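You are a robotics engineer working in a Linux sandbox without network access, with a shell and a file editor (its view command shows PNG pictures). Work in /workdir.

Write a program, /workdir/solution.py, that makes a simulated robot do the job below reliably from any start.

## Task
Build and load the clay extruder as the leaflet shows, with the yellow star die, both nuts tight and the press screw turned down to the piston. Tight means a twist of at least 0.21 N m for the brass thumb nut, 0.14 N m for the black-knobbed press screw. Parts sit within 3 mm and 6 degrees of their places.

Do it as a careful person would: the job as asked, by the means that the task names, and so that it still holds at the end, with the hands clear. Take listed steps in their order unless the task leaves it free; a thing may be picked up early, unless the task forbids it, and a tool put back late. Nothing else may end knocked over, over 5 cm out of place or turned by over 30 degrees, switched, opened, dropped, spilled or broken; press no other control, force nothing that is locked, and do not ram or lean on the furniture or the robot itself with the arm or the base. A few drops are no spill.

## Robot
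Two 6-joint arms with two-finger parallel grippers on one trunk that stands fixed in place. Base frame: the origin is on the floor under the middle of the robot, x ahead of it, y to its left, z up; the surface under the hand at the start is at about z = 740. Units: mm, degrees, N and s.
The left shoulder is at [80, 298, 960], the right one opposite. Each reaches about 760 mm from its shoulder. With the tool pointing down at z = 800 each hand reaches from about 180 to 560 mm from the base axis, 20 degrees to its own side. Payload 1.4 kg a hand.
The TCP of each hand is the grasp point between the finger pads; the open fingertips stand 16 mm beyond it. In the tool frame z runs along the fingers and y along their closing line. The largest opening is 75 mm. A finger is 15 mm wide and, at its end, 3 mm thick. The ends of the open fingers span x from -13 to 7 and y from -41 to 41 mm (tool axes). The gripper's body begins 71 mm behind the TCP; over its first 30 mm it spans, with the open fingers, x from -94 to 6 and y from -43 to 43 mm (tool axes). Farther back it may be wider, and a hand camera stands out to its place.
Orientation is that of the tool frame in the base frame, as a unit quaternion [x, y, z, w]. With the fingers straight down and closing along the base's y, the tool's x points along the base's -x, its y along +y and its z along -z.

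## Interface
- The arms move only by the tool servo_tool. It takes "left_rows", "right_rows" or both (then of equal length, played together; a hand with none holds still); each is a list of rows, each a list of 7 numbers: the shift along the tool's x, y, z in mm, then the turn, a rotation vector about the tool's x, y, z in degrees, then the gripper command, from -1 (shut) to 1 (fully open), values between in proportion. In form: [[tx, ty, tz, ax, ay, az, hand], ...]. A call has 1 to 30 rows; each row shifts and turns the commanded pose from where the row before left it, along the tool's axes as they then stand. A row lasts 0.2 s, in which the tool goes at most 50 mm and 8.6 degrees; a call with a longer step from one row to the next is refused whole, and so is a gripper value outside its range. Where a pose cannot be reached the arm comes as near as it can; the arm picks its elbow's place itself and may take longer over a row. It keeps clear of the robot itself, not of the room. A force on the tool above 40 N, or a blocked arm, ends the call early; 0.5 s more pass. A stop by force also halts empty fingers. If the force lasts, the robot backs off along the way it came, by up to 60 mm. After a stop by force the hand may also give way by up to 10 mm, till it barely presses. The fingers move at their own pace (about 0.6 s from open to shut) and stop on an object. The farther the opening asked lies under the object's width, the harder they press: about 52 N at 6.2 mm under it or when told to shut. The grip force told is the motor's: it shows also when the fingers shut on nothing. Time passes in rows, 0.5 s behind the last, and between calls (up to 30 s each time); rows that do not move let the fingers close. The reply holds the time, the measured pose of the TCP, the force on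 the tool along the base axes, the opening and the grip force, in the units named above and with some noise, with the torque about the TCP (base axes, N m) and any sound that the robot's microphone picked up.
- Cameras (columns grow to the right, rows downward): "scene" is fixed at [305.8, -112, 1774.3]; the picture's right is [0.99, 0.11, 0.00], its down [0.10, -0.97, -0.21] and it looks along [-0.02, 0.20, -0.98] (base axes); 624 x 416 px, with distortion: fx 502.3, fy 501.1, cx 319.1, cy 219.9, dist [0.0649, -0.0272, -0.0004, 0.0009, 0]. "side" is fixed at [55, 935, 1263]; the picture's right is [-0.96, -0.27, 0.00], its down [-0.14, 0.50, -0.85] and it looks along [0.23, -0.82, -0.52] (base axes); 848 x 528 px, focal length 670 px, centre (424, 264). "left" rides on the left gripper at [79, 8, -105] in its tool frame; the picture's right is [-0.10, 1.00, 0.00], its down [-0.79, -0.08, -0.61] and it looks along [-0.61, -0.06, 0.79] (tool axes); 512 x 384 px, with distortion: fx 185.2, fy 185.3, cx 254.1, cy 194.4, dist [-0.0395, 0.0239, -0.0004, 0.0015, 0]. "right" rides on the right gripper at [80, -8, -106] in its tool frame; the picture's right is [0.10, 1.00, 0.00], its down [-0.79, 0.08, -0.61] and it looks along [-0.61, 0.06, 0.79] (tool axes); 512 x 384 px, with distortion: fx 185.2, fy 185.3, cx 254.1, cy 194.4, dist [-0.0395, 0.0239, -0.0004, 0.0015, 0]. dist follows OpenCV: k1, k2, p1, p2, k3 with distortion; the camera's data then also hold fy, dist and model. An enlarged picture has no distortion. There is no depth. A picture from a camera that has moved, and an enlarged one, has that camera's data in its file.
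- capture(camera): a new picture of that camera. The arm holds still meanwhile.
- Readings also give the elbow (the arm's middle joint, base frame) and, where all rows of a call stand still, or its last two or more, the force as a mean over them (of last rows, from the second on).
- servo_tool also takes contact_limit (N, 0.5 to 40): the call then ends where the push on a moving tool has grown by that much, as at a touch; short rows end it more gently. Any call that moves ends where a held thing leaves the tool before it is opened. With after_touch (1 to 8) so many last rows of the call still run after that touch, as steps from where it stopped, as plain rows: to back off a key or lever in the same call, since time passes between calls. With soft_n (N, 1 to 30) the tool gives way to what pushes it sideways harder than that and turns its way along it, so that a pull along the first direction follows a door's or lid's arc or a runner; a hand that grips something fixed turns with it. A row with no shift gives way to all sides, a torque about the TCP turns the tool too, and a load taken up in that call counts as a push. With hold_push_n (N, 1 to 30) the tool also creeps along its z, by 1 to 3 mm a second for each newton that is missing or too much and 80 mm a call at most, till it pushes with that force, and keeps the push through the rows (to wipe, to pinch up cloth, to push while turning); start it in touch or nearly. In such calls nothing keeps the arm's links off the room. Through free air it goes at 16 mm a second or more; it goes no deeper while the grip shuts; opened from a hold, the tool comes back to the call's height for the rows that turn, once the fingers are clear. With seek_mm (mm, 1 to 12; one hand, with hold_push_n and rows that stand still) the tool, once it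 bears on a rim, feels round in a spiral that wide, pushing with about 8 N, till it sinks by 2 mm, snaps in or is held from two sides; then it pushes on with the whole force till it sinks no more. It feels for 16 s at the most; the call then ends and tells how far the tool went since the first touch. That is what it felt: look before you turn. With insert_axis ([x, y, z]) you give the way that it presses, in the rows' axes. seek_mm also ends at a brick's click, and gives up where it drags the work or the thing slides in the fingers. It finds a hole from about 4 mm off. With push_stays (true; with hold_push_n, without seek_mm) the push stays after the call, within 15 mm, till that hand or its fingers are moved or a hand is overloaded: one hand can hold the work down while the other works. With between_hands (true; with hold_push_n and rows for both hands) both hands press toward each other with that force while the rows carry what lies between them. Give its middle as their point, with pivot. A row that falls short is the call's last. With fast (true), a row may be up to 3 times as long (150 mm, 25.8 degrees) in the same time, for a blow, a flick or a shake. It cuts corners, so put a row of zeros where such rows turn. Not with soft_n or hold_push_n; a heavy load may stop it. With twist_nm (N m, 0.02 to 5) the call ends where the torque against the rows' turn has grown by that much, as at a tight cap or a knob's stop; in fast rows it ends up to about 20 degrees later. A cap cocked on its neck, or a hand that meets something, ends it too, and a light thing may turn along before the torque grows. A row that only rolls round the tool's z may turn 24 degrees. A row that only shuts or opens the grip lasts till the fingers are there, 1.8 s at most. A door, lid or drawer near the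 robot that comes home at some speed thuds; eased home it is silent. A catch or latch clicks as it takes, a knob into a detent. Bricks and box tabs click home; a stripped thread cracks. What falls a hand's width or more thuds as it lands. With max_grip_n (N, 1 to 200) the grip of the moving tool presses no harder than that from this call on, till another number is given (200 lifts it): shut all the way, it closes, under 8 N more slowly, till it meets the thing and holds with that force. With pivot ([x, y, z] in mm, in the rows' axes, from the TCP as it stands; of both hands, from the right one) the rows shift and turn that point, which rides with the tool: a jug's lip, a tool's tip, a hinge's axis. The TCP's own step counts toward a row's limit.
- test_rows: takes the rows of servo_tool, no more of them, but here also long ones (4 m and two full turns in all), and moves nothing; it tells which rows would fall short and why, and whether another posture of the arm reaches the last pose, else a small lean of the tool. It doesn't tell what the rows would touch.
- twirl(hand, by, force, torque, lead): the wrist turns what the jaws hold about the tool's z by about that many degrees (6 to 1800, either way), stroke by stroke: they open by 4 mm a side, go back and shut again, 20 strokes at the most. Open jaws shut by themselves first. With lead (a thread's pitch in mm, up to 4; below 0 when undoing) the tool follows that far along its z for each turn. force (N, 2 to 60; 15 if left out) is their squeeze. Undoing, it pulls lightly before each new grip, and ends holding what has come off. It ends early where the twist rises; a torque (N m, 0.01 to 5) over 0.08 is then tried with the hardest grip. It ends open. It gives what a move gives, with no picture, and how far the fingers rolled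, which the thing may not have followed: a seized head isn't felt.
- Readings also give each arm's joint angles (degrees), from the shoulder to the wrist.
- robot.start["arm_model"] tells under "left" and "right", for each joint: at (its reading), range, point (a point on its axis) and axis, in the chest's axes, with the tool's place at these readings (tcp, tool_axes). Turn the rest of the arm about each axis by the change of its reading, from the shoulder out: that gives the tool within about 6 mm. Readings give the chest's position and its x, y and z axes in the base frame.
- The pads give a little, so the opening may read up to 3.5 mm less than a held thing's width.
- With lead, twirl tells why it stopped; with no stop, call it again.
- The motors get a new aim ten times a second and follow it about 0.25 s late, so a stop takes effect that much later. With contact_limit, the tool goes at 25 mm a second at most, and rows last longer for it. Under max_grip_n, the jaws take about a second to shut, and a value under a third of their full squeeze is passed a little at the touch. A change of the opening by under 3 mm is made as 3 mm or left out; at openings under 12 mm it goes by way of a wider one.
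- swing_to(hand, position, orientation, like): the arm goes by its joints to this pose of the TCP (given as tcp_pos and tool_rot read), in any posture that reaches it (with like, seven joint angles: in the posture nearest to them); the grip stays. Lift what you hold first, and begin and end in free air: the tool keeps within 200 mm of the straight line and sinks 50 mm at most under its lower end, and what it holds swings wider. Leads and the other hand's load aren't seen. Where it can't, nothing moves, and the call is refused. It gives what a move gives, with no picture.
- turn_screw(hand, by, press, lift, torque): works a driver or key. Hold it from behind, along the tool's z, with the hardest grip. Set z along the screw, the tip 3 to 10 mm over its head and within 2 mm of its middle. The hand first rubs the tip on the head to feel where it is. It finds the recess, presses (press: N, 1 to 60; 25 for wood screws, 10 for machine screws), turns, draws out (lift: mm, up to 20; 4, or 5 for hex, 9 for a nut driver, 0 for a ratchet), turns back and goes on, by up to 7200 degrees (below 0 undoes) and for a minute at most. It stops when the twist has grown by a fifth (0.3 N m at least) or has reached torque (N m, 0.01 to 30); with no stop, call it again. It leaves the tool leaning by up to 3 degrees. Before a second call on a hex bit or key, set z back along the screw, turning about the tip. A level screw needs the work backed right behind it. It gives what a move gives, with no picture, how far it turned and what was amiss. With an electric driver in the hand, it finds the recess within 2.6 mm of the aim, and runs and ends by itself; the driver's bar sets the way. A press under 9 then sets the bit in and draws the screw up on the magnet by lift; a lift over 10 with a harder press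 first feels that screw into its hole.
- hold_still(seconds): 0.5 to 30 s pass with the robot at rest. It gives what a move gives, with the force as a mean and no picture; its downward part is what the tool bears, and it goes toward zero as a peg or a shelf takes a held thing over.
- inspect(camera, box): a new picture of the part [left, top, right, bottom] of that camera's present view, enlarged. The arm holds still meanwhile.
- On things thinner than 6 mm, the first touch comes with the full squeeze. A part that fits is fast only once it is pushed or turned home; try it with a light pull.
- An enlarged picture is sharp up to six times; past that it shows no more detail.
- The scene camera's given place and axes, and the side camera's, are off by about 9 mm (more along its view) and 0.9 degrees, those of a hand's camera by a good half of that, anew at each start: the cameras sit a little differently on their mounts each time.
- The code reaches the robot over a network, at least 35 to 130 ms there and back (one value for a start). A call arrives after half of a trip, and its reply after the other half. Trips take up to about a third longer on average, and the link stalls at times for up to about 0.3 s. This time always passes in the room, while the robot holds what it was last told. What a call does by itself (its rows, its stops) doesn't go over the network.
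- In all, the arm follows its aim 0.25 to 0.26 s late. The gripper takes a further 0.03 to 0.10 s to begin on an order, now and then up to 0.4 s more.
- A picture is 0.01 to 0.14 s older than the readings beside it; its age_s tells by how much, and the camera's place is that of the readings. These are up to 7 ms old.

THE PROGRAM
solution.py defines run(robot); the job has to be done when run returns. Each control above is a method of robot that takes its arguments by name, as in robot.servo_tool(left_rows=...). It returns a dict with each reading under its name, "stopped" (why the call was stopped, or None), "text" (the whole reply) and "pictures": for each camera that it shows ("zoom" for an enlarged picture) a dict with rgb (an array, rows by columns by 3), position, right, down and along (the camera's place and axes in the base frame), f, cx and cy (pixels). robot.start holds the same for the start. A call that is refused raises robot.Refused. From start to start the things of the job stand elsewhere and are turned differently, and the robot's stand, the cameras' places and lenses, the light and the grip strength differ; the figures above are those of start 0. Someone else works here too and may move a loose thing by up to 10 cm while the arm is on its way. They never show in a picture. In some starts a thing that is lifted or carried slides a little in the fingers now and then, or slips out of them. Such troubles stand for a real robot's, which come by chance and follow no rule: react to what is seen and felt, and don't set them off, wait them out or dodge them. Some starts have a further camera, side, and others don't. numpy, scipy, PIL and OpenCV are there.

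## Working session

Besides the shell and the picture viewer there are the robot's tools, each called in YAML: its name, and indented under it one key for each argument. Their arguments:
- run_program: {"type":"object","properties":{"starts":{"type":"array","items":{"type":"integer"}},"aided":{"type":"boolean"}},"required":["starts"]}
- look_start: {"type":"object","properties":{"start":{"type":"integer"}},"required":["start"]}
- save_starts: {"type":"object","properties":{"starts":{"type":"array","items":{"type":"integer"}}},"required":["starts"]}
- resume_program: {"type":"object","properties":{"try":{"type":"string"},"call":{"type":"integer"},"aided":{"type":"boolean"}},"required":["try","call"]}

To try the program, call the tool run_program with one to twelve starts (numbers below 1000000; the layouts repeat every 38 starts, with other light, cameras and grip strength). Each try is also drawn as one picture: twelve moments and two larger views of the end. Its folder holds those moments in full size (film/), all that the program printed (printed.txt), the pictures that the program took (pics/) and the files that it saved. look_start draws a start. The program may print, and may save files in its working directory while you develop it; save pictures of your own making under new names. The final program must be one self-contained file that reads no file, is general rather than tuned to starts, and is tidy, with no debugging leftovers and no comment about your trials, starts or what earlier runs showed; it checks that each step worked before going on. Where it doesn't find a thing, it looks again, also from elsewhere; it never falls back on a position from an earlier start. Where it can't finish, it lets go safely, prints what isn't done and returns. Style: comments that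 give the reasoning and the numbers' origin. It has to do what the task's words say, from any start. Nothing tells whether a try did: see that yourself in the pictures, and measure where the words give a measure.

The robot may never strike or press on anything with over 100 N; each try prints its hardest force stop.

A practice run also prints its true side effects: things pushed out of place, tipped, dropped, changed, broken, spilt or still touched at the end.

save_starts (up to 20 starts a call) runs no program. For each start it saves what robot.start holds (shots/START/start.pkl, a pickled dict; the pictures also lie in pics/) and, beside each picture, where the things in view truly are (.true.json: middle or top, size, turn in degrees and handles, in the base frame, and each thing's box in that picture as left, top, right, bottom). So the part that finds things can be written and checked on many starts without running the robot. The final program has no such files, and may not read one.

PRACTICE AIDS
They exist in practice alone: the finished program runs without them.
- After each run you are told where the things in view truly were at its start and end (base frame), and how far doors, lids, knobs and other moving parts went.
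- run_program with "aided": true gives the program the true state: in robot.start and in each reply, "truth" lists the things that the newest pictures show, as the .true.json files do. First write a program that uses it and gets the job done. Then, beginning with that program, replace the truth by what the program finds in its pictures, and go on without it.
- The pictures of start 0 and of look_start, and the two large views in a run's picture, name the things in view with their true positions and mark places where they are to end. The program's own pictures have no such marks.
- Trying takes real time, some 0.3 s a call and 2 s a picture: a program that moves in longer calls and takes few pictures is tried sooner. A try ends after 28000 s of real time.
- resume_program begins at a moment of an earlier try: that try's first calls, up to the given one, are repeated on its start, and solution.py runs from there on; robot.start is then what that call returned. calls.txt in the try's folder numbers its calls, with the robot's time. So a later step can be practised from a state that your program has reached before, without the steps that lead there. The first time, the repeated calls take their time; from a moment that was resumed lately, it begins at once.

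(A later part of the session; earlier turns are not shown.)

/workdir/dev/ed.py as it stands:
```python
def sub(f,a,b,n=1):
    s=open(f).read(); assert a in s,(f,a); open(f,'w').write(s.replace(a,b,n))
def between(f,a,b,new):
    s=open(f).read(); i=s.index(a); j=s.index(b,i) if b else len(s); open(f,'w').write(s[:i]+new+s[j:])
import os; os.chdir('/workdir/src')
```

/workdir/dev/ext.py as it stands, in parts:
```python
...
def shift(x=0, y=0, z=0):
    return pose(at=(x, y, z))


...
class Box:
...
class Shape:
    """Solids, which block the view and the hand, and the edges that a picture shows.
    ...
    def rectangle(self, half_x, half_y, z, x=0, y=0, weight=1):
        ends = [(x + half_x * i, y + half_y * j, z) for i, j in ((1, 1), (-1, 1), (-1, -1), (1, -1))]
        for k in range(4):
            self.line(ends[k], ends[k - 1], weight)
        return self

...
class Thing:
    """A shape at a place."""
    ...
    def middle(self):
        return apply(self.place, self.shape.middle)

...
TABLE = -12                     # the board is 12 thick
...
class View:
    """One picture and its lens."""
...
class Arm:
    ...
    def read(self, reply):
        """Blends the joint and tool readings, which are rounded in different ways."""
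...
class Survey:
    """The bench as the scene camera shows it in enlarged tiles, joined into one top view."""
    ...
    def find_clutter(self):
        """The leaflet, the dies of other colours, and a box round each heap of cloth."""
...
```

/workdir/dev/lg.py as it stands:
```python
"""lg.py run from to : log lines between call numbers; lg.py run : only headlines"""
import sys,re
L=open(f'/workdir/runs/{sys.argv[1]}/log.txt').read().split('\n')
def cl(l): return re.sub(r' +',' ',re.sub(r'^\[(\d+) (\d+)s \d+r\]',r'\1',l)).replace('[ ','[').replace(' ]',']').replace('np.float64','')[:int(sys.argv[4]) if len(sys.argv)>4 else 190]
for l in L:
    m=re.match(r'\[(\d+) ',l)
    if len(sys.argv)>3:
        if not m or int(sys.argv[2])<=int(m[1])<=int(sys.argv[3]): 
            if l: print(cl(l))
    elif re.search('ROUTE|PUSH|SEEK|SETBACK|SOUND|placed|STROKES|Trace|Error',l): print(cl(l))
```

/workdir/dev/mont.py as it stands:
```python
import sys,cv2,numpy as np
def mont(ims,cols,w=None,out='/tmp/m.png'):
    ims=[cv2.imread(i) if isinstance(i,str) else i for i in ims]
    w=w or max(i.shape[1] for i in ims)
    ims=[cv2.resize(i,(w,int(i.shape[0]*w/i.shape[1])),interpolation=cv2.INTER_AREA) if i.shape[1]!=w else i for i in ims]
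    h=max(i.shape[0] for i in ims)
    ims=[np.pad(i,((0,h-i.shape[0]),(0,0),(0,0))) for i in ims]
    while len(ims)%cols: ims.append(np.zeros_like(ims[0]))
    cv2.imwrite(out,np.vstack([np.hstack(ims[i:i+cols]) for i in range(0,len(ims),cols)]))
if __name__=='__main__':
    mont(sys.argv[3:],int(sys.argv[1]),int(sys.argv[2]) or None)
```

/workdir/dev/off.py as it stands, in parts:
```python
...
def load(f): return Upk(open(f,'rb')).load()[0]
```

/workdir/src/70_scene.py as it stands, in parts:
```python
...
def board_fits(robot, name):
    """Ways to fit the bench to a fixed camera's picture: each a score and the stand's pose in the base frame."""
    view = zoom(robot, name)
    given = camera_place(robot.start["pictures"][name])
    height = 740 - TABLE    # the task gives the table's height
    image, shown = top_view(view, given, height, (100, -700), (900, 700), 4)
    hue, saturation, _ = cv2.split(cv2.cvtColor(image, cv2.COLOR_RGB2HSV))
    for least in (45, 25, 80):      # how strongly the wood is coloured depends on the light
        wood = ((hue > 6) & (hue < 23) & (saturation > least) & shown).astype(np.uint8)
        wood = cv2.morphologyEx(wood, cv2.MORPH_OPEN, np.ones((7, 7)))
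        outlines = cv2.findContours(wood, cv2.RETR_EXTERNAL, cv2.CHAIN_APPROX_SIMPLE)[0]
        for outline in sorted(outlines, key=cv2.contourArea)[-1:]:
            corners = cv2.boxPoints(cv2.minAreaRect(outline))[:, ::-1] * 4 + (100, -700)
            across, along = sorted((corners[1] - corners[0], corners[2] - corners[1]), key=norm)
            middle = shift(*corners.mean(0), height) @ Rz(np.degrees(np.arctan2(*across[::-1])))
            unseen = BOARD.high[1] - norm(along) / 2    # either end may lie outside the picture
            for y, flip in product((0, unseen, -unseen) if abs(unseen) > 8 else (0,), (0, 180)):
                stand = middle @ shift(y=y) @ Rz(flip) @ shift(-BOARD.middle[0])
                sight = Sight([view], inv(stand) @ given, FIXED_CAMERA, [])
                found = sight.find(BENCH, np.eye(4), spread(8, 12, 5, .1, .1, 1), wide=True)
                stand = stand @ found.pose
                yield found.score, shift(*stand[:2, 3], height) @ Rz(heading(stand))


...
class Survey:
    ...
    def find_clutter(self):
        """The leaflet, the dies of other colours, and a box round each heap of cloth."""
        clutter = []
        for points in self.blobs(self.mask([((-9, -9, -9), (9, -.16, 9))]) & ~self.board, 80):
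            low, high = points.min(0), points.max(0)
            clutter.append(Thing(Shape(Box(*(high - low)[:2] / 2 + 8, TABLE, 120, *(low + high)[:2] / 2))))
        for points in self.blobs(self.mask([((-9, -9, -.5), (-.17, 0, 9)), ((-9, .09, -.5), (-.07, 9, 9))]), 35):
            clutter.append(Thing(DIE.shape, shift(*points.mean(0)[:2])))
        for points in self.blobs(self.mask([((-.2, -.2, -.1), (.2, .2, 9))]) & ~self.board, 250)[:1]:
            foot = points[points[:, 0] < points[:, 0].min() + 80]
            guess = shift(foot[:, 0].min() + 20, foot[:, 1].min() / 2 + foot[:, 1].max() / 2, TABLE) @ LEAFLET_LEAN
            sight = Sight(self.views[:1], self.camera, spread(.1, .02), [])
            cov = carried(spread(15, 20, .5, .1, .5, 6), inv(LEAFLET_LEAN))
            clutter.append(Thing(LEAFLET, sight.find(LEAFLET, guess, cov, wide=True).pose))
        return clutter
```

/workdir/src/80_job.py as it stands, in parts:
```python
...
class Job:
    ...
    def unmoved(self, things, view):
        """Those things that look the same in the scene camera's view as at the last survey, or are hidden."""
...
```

View /tmp/m.png

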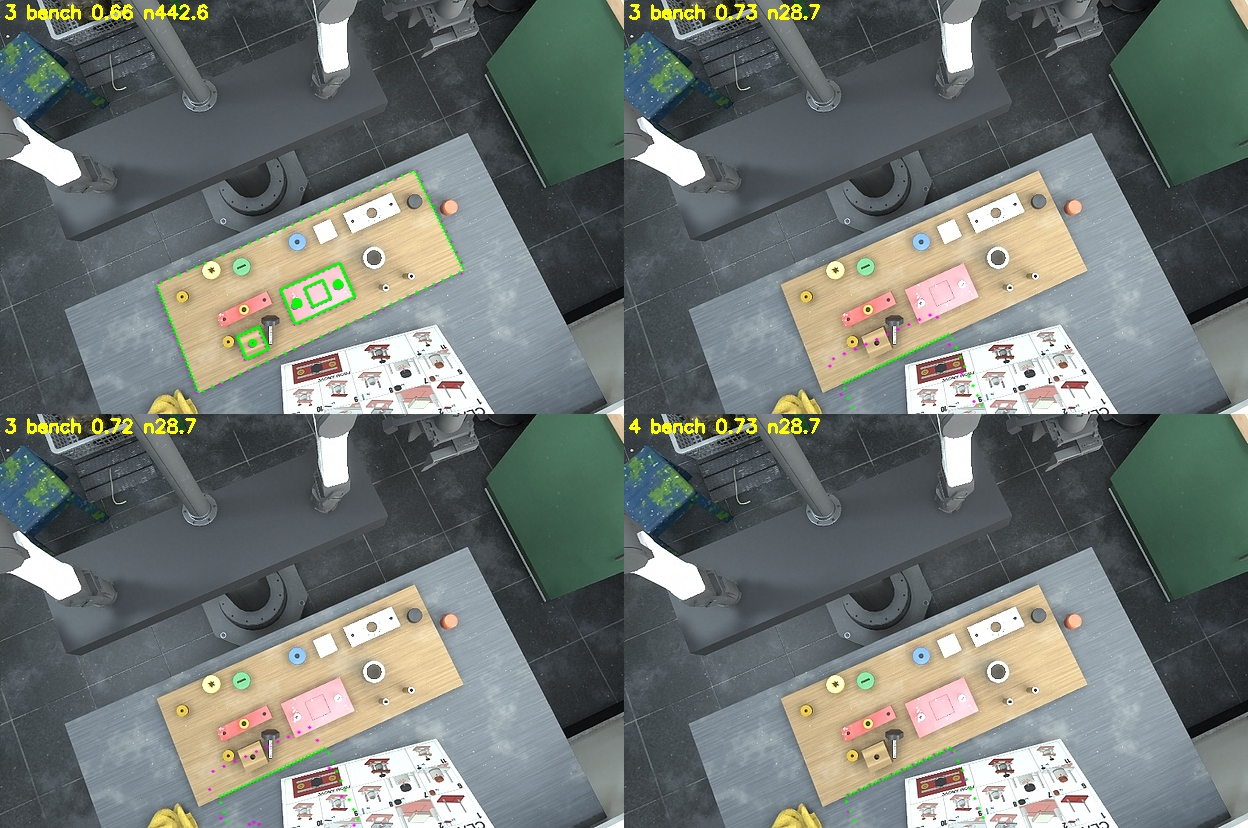

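```bash
cd /workdir && cat > /tmp/e.py <<'EOF'
exec(open('/workdir/dev/ed.py').read())
sub('70_scene.py','''                yield found.score, shift(''','''                # The whole bench has some 440 edge points; a few fit anywhere.
                yield found.score * min(found.count / 300, 1), shift(''')
sub('70_scene.py','''            low, high = points.min(0), points.max(0)
            clutter.append(Thing(Shape(Box(*(high - low)[:2] / 2 + 8, TABLE, 120, *(low + high)[:2] / 2))))
''','''            half, middle = np.ptp(points, axis=0)[:2] / 2, (points.min(0) + points.max(0))[:2] / 2
            clutter.append(Thing(Shape(Box(*half + 8, TABLE, 120)).rectangle(*half / 2, 0), shift(*middle)))
''')
EOF
python3 /tmp/e.py; python3 build.py t_common.py t_run.py; cat dev/off.py; cat > /tmp/t.py <<'EOF'
exec(open("/workdir/dev/off.py").read())
import glob
for f in sorted(glob.glob('/workdir/runs/035_start19/log.txt')):
    L=[l for l in open(f) if 'change' in l]
    print(len(L))
    import collections
    d=collections.defaultdict(list)
    for l in L:
        w=l.split('change')[1].split(); d[' '.join(w[:-2])].append((float(w[-2]),float(w[-1])))
    for k,v in d.items(): print(k,np.array(v).max(0),np.median(v,0),len(v))
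EOF
python3 /tmp/t.py; python3 dev/lg.py 035_start19 | cut -c1-150
```

```text
import sys;sys.path.insert(0,'/workdir/dev');sys.path.insert(0,'/workdir')
exec(open('/workdir/dev/ext.py').read());exec(open('/workdir/dev/t_common.py').read());NAMES = {'tile': TILE, 'holder': HOLDER, 'star': DIE, 'barrel': BARREL, 'slug': SLUG, 'piston': PISTON, 'spacer': SPACER, 'yoke': YOKE, 'nut': NUT, 'screw': SCREW}
from mont import mont
def load(f): return Upk(open(f,'rb')).load()[0]
115
die holder [0.   0.08] [0.   0.08] 2
yoke [0.  0.1] [0.   0.09] 9
barrel [0.   0.15] [0.   0.11] 4
spacer [0.   0.12] [0.  0.1] 15
white tile [0.   0.06] [0.   0.06] 1
yellow star die [0.   0.35] [0.   0.08] 3
piston [0.   0.12] [0.  0.1] 6
thumb nut [0.   0.26] [0.   0.11] 21
press screw [0.78 4.02] [0.  0.2] 13
clay slug [0.   0.12] [0.  0.1] 5
clutter [0.   0.69] [0.  0.1] 36
66 ROUTE white tile left 4.51 50 [-1.31 0. 20.89 0. -7.5 0.] [-1.31 0. 30.89] True
100 placed white tile 54.1 0.6 166.6 [-0.1 0.14 0.17 0.29 -0.34 0.07]
106 ROUTE die holder left 0.28 58 [-0. 0. 17.9 0. -0. 0.] [-80. 270. 17.9] False
125 ROUTE die holder left 3.84 58 [-1. 0. 18.95 0. -30. 0.] [-0.21 0.54 60.97] True
156 placed die holder 71.6 0.55 392.4 [2.21 0.48 0.71 0.41 0.1 179.87]
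161 ROUTE yellow star die left 3.94 46 [-1.31 0. 22.59 0. -7.5 0.] [-0.65 -1.83 71.27] True
195 placed yellow star die 47.6 0.58 185.6 [0.56 -0.04 0.44 -0.19 0.22 0.09]
200 ROUTE barrel left 0.52 55 [-2.59 0. 51.8 0. -15. 0.] [-0.11 2.83 105.35] True
234 placed barrel 67.3 0.67 301.2 [-0.85 -0.15 -0.61 -0.08 0.49 -75.07]
239 ROUTE clay slug left 8.79 38 [-8.66 0. 37.49 0. -60. 0.] [-6.64 5.29 129.85] True
270 placed clay slug 51.0 0 0 [-1.34 -1.64 -0.12 -0.01 0.18 -29.81]
273 ROUTE piston left 3.61 38.6 [-1.31 0. 29.89 0. -7.5 0.] [-0.86 1.56 132.42] True
305 placed piston 50.3 0.49 159.8 [-0.38 -0.3 0.09 0.32 -0.07 -30.26]
308 ROUTE spacer left 1.47 15.6 [-2.59 0. 64.8 0. -15. 0.] [-2.07 57.34 118.52] True
341 placed spacer 27.9 0.6 166.0 [0.98 -0.45 -0.51 -0.1 0.71 -15.53]
346 ROUTE spacer left 1.49 15.6 [-2.59 0. 64.8 0. -15. 0.] [-1.88 -55.62 118.78] True
379 placed spacer 27.9 0.52 174.0 [0.93 -0.14 -0.31 0.04 0.33 -29.54]
384 ROUTE yoke left 2.94 36 [16.17 0. 18.92 0. -22.5 0.] [0.24 -15.68 146.61] True
413 placed yoke 49.5 0.66 381.2 [0.49 -0.43 0.37 0.37 -2.79 -179.73]
416 ROUTE thumb nut left 0.47 29 [-2.59 0. 21.8 0. -15. 0.] [-1.97 58.03 167.14] True
446 placed thumb nut 41.3 0.65 182.4 [-0.39 -0.71 0.14 0.22 1. -24.89]
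447 STROKES left 1.97 [-1.31 0. 21.39 0. -7.5 0.] 30
570 ROUTE thumb nut left 1.54 29 [-5. 0. 21.75 0. -30. 0.] [-4.37 -54.63 167.7] True
605 placed thumb nut 41.9 0.62 190.4 [-1.09 0.56 1.34 1.47 0.98 -39.74]
606 STROKES left 2.21 [-2.59 0. 21.8 0. -15. 0.] 30
722 ROUTE press screw right 9.3 44.0 [-7.93 0. 71.57 0. -52.5 0.] [-4.04 -3.62 209.05] True
724 ROUTE press screw right 10.02 44.0 [-7.07 0. 72.56 0. -45. 0.] [-3.6 -2.87 210.03] True
732 SETBACK the fingers missed the press screw
748 ROUTE press screw right 0.9 44.0 [-9.91 0. 64.18 -0. -97.5 -0.] [-162.57 -213.32 31.24] False
772 ROUTE press screw right 2.7 44.0 [-7.07 0. 72.56 0. -45. 0.] [-3.6 -2.87 210.03] True
807 placed press screw 55.4 0.67 299.8 [-0.9 -0.71 -0.29 -0.15 0.37 31.34]
808 STROKES left 2.8 [-2.59 0. 73.8 0. -15. 0.] 30
```

```bash
cd /workdir && python3 dev/lg.py 035_start19 720 772 170 | grep -v change; ls runs/035_start19/fits/07[2-4]*jpg
```

```text
720 CHECKPOINT thumb nut
722 ROUTE press screw right 9.3 44.0 [-7.93 0. 71.57 0. -52.5 0.] [-4.04 -3.62 209.05] True
724 measure press screw 0.62 148.7 [-1.31 1.72 0.01] 73.99
724 ROUTE press screw right 10.02 44.0 [-7.07 0. 72.56 0. -45. 0.] [-3.6 -2.87 210.03] True
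726 measure press screw 0.64 141.0 [1.56 -0.81 -0.49] 74.32
727 settled 0 [0.57 -0.57 -1.43 0.2 -0.51 0.25]
730 settled 0 [-0.33 -0.61 -0.7 0.05 0.24 -0.18]
731 gripped 44.0 0.0 [-0.58 -0.79 0.11 0.09 0.03 0.29]
732 SETBACK the fingers missed the press screw
748 SURVEY [('press screw', array([80., -98., 4.]), 85)] 3
748 ROUTE press screw right 0.9 44.0 [-9.91 0. 64.18 -0. -97.5 -0.] [-162.57 -213.32 31.24] False
750 measure press screw 0.59 172.0 [-0.7 1.11 0.28] 86.16
751 settled 0 [-0.33 -0.75 -0.39 -0.15 0.21 -0.07]
759 settled 6 [-0.25 0.6 -0.86 1.66 -0.27 0.41]
760 gripped 44.0 43.0 [0.81 -0.25 0.68 -1.18 1.17 0.46]
765 hand 43.0 0.6 0.61 [0.7 -1.45 2.31 -11.75 0.97 1.58] foot [0.68 0.4 1.]
772 ROUTE press screw right 2.7 44.0 [-7.07 0. 72.56 0. -45. 0.] [-3.6 -2.87 210.03] True
runs/035_start19/fits/0724_219_screw.jpg
runs/035_start19/fits/0724_220_screw.jpg
runs/035_start19/fits/0724_221_screw.jpg
runs/035_start19/fits/0724_222_screw.jpg
runs/035_start19/fits/0726_223_screw.jpg
runs/035_start19/fits/0726_224_screw.jpg
runs/035_start19/fits/0726_225_screw.jpg
runs/035_start19/fits/0726_226_screw.jpg
runs/035_start19/fits/0726_227_screw.jpg
runs/035_start19/fits/0748_228_other.jpg
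```

```bash
cd /workdir && python3 dev/mont.py 3 512 runs/035_start19/fits/0726_22{3,5,7}_screw.jpg runs/035_start19/fits/0750*_screw.jpg runs/035_start19/fits/0765*jpg; ls runs/035_start19/fits/075* runs/035_start19/fits/076*jpg; sed -n 728,735p runs/035_start19/calls.txt | cut -c1-250
```

```text
runs/035_start19/fits/0750_229_screw.jpg
runs/035_start19/fits/0750_229_screw.pkl
runs/035_start19/fits/0750_230_screw.jpg
runs/035_start19/fits/0750_230_screw.pkl
runs/035_start19/fits/0750_231_screw.jpg
runs/035_start19/fits/0750_231_screw.pkl
runs/035_start19/fits/0765_232_screw.jpg
runs/035_start19/fits/0765_233_screw.jpg
728 1286.2 s servo_tool
729 1287.3 s servo_tool
730 1288.7 s servo_tool
731 1290.0 s servo_tool
732 1291.2 s servo_tool
733 1292.8 s servo_tool
734 1293.9 s servo_tool
735 1295.3 s servo_tool
```

View /tmp/m.png

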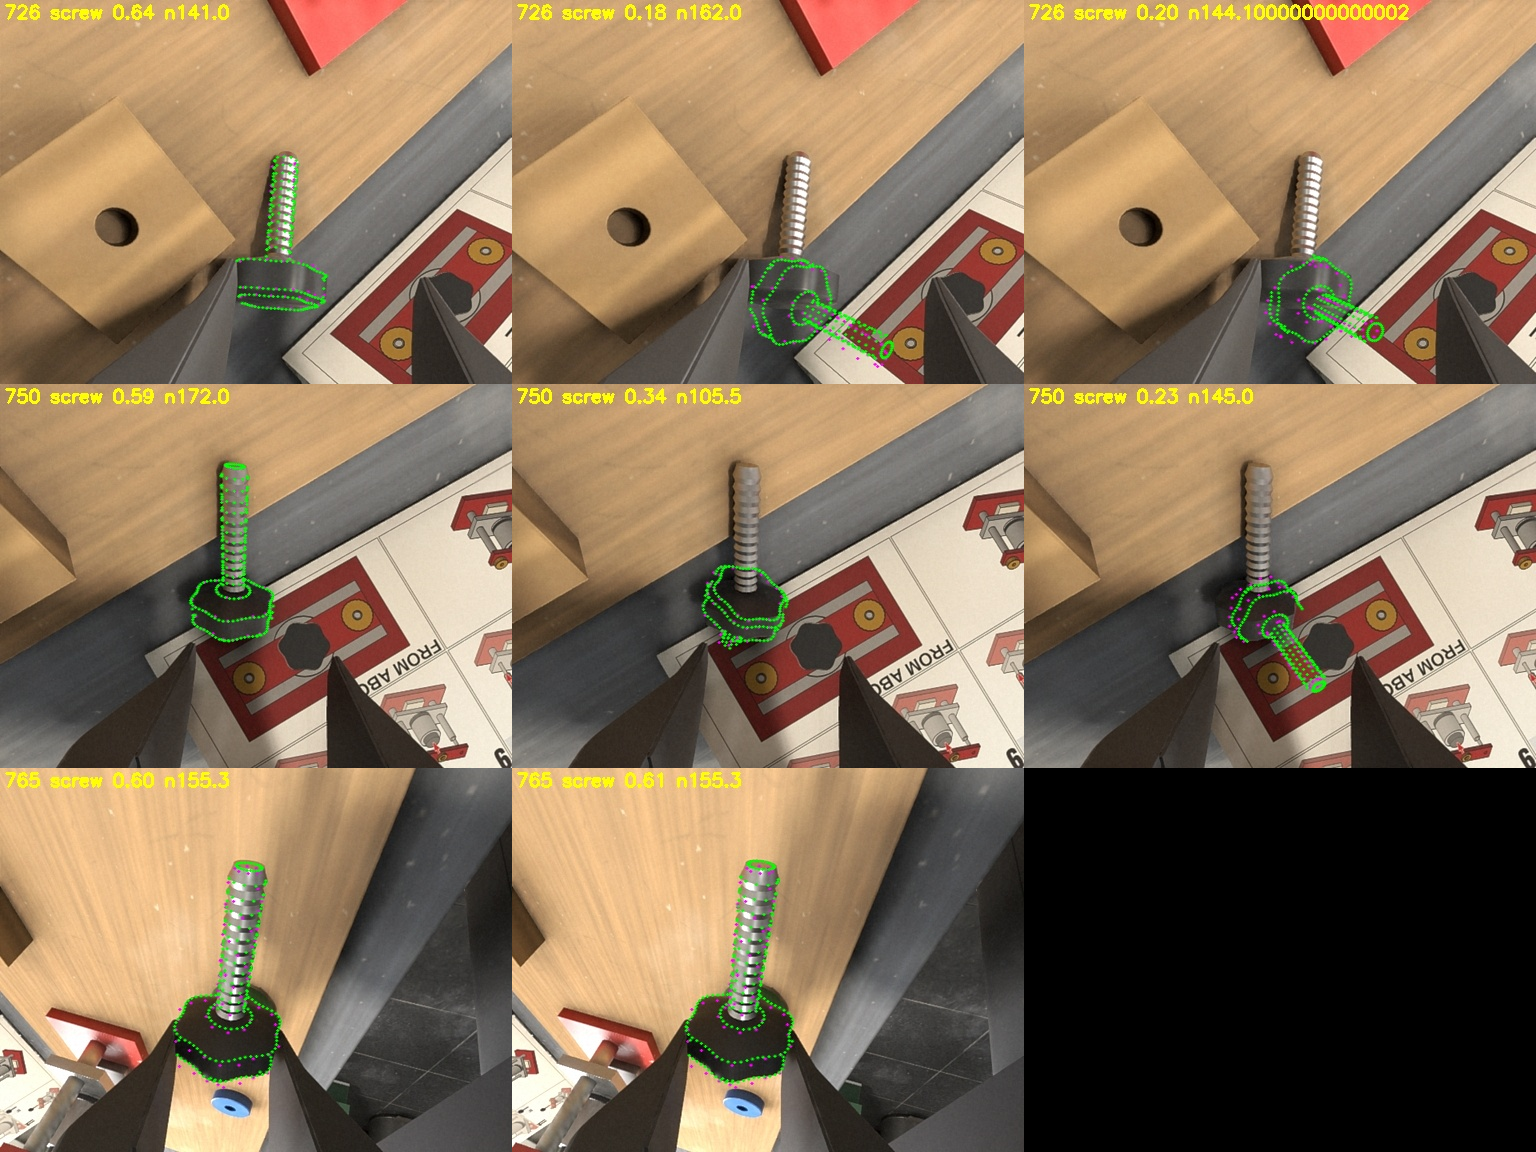

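```bash
cd /workdir && cat > /tmp/t.py <<'EOF'
exec(open("/workdir/dev/off.py").read())
d=pickle.load(open('/workdir/runs/035_start4/sv_15.pkl','rb')) if os.path.exists('/workdir/runs/035_start4/sv_15.pkl') else None
job=load('/workdir/runs/035_start4/ck_%s.pkl'%[f[3:-4] for f in os.listdir('/workdir/runs/035_start4') if f.startswith('ck_')][0])
views=[View(dict(rgb=cv2.imdecode(b,1),f=f,cx=c[0]+.5,cy=c[1]+.5)) for b,f,c in d['views']]
s=Survey(views,d['camera'],job.stand); job.clutter=s.find_clutter()
print([(len(c.shape.skin),c.middle.round()) for c in job.clutter])
print(len(job.unmoved(job.loose+job.clutter,views[0])),len(job.loose+job.clutter))
EOF
python3 /tmp/t.py 2>&1 | tail -6
```

```text
    change press screw 0.0 0.0
    change clutter 0.0 0.0
    change clutter 0.0 0.0
    change clutter 0.0 0.0
    change clutter 0.0 0.0
16 16
```

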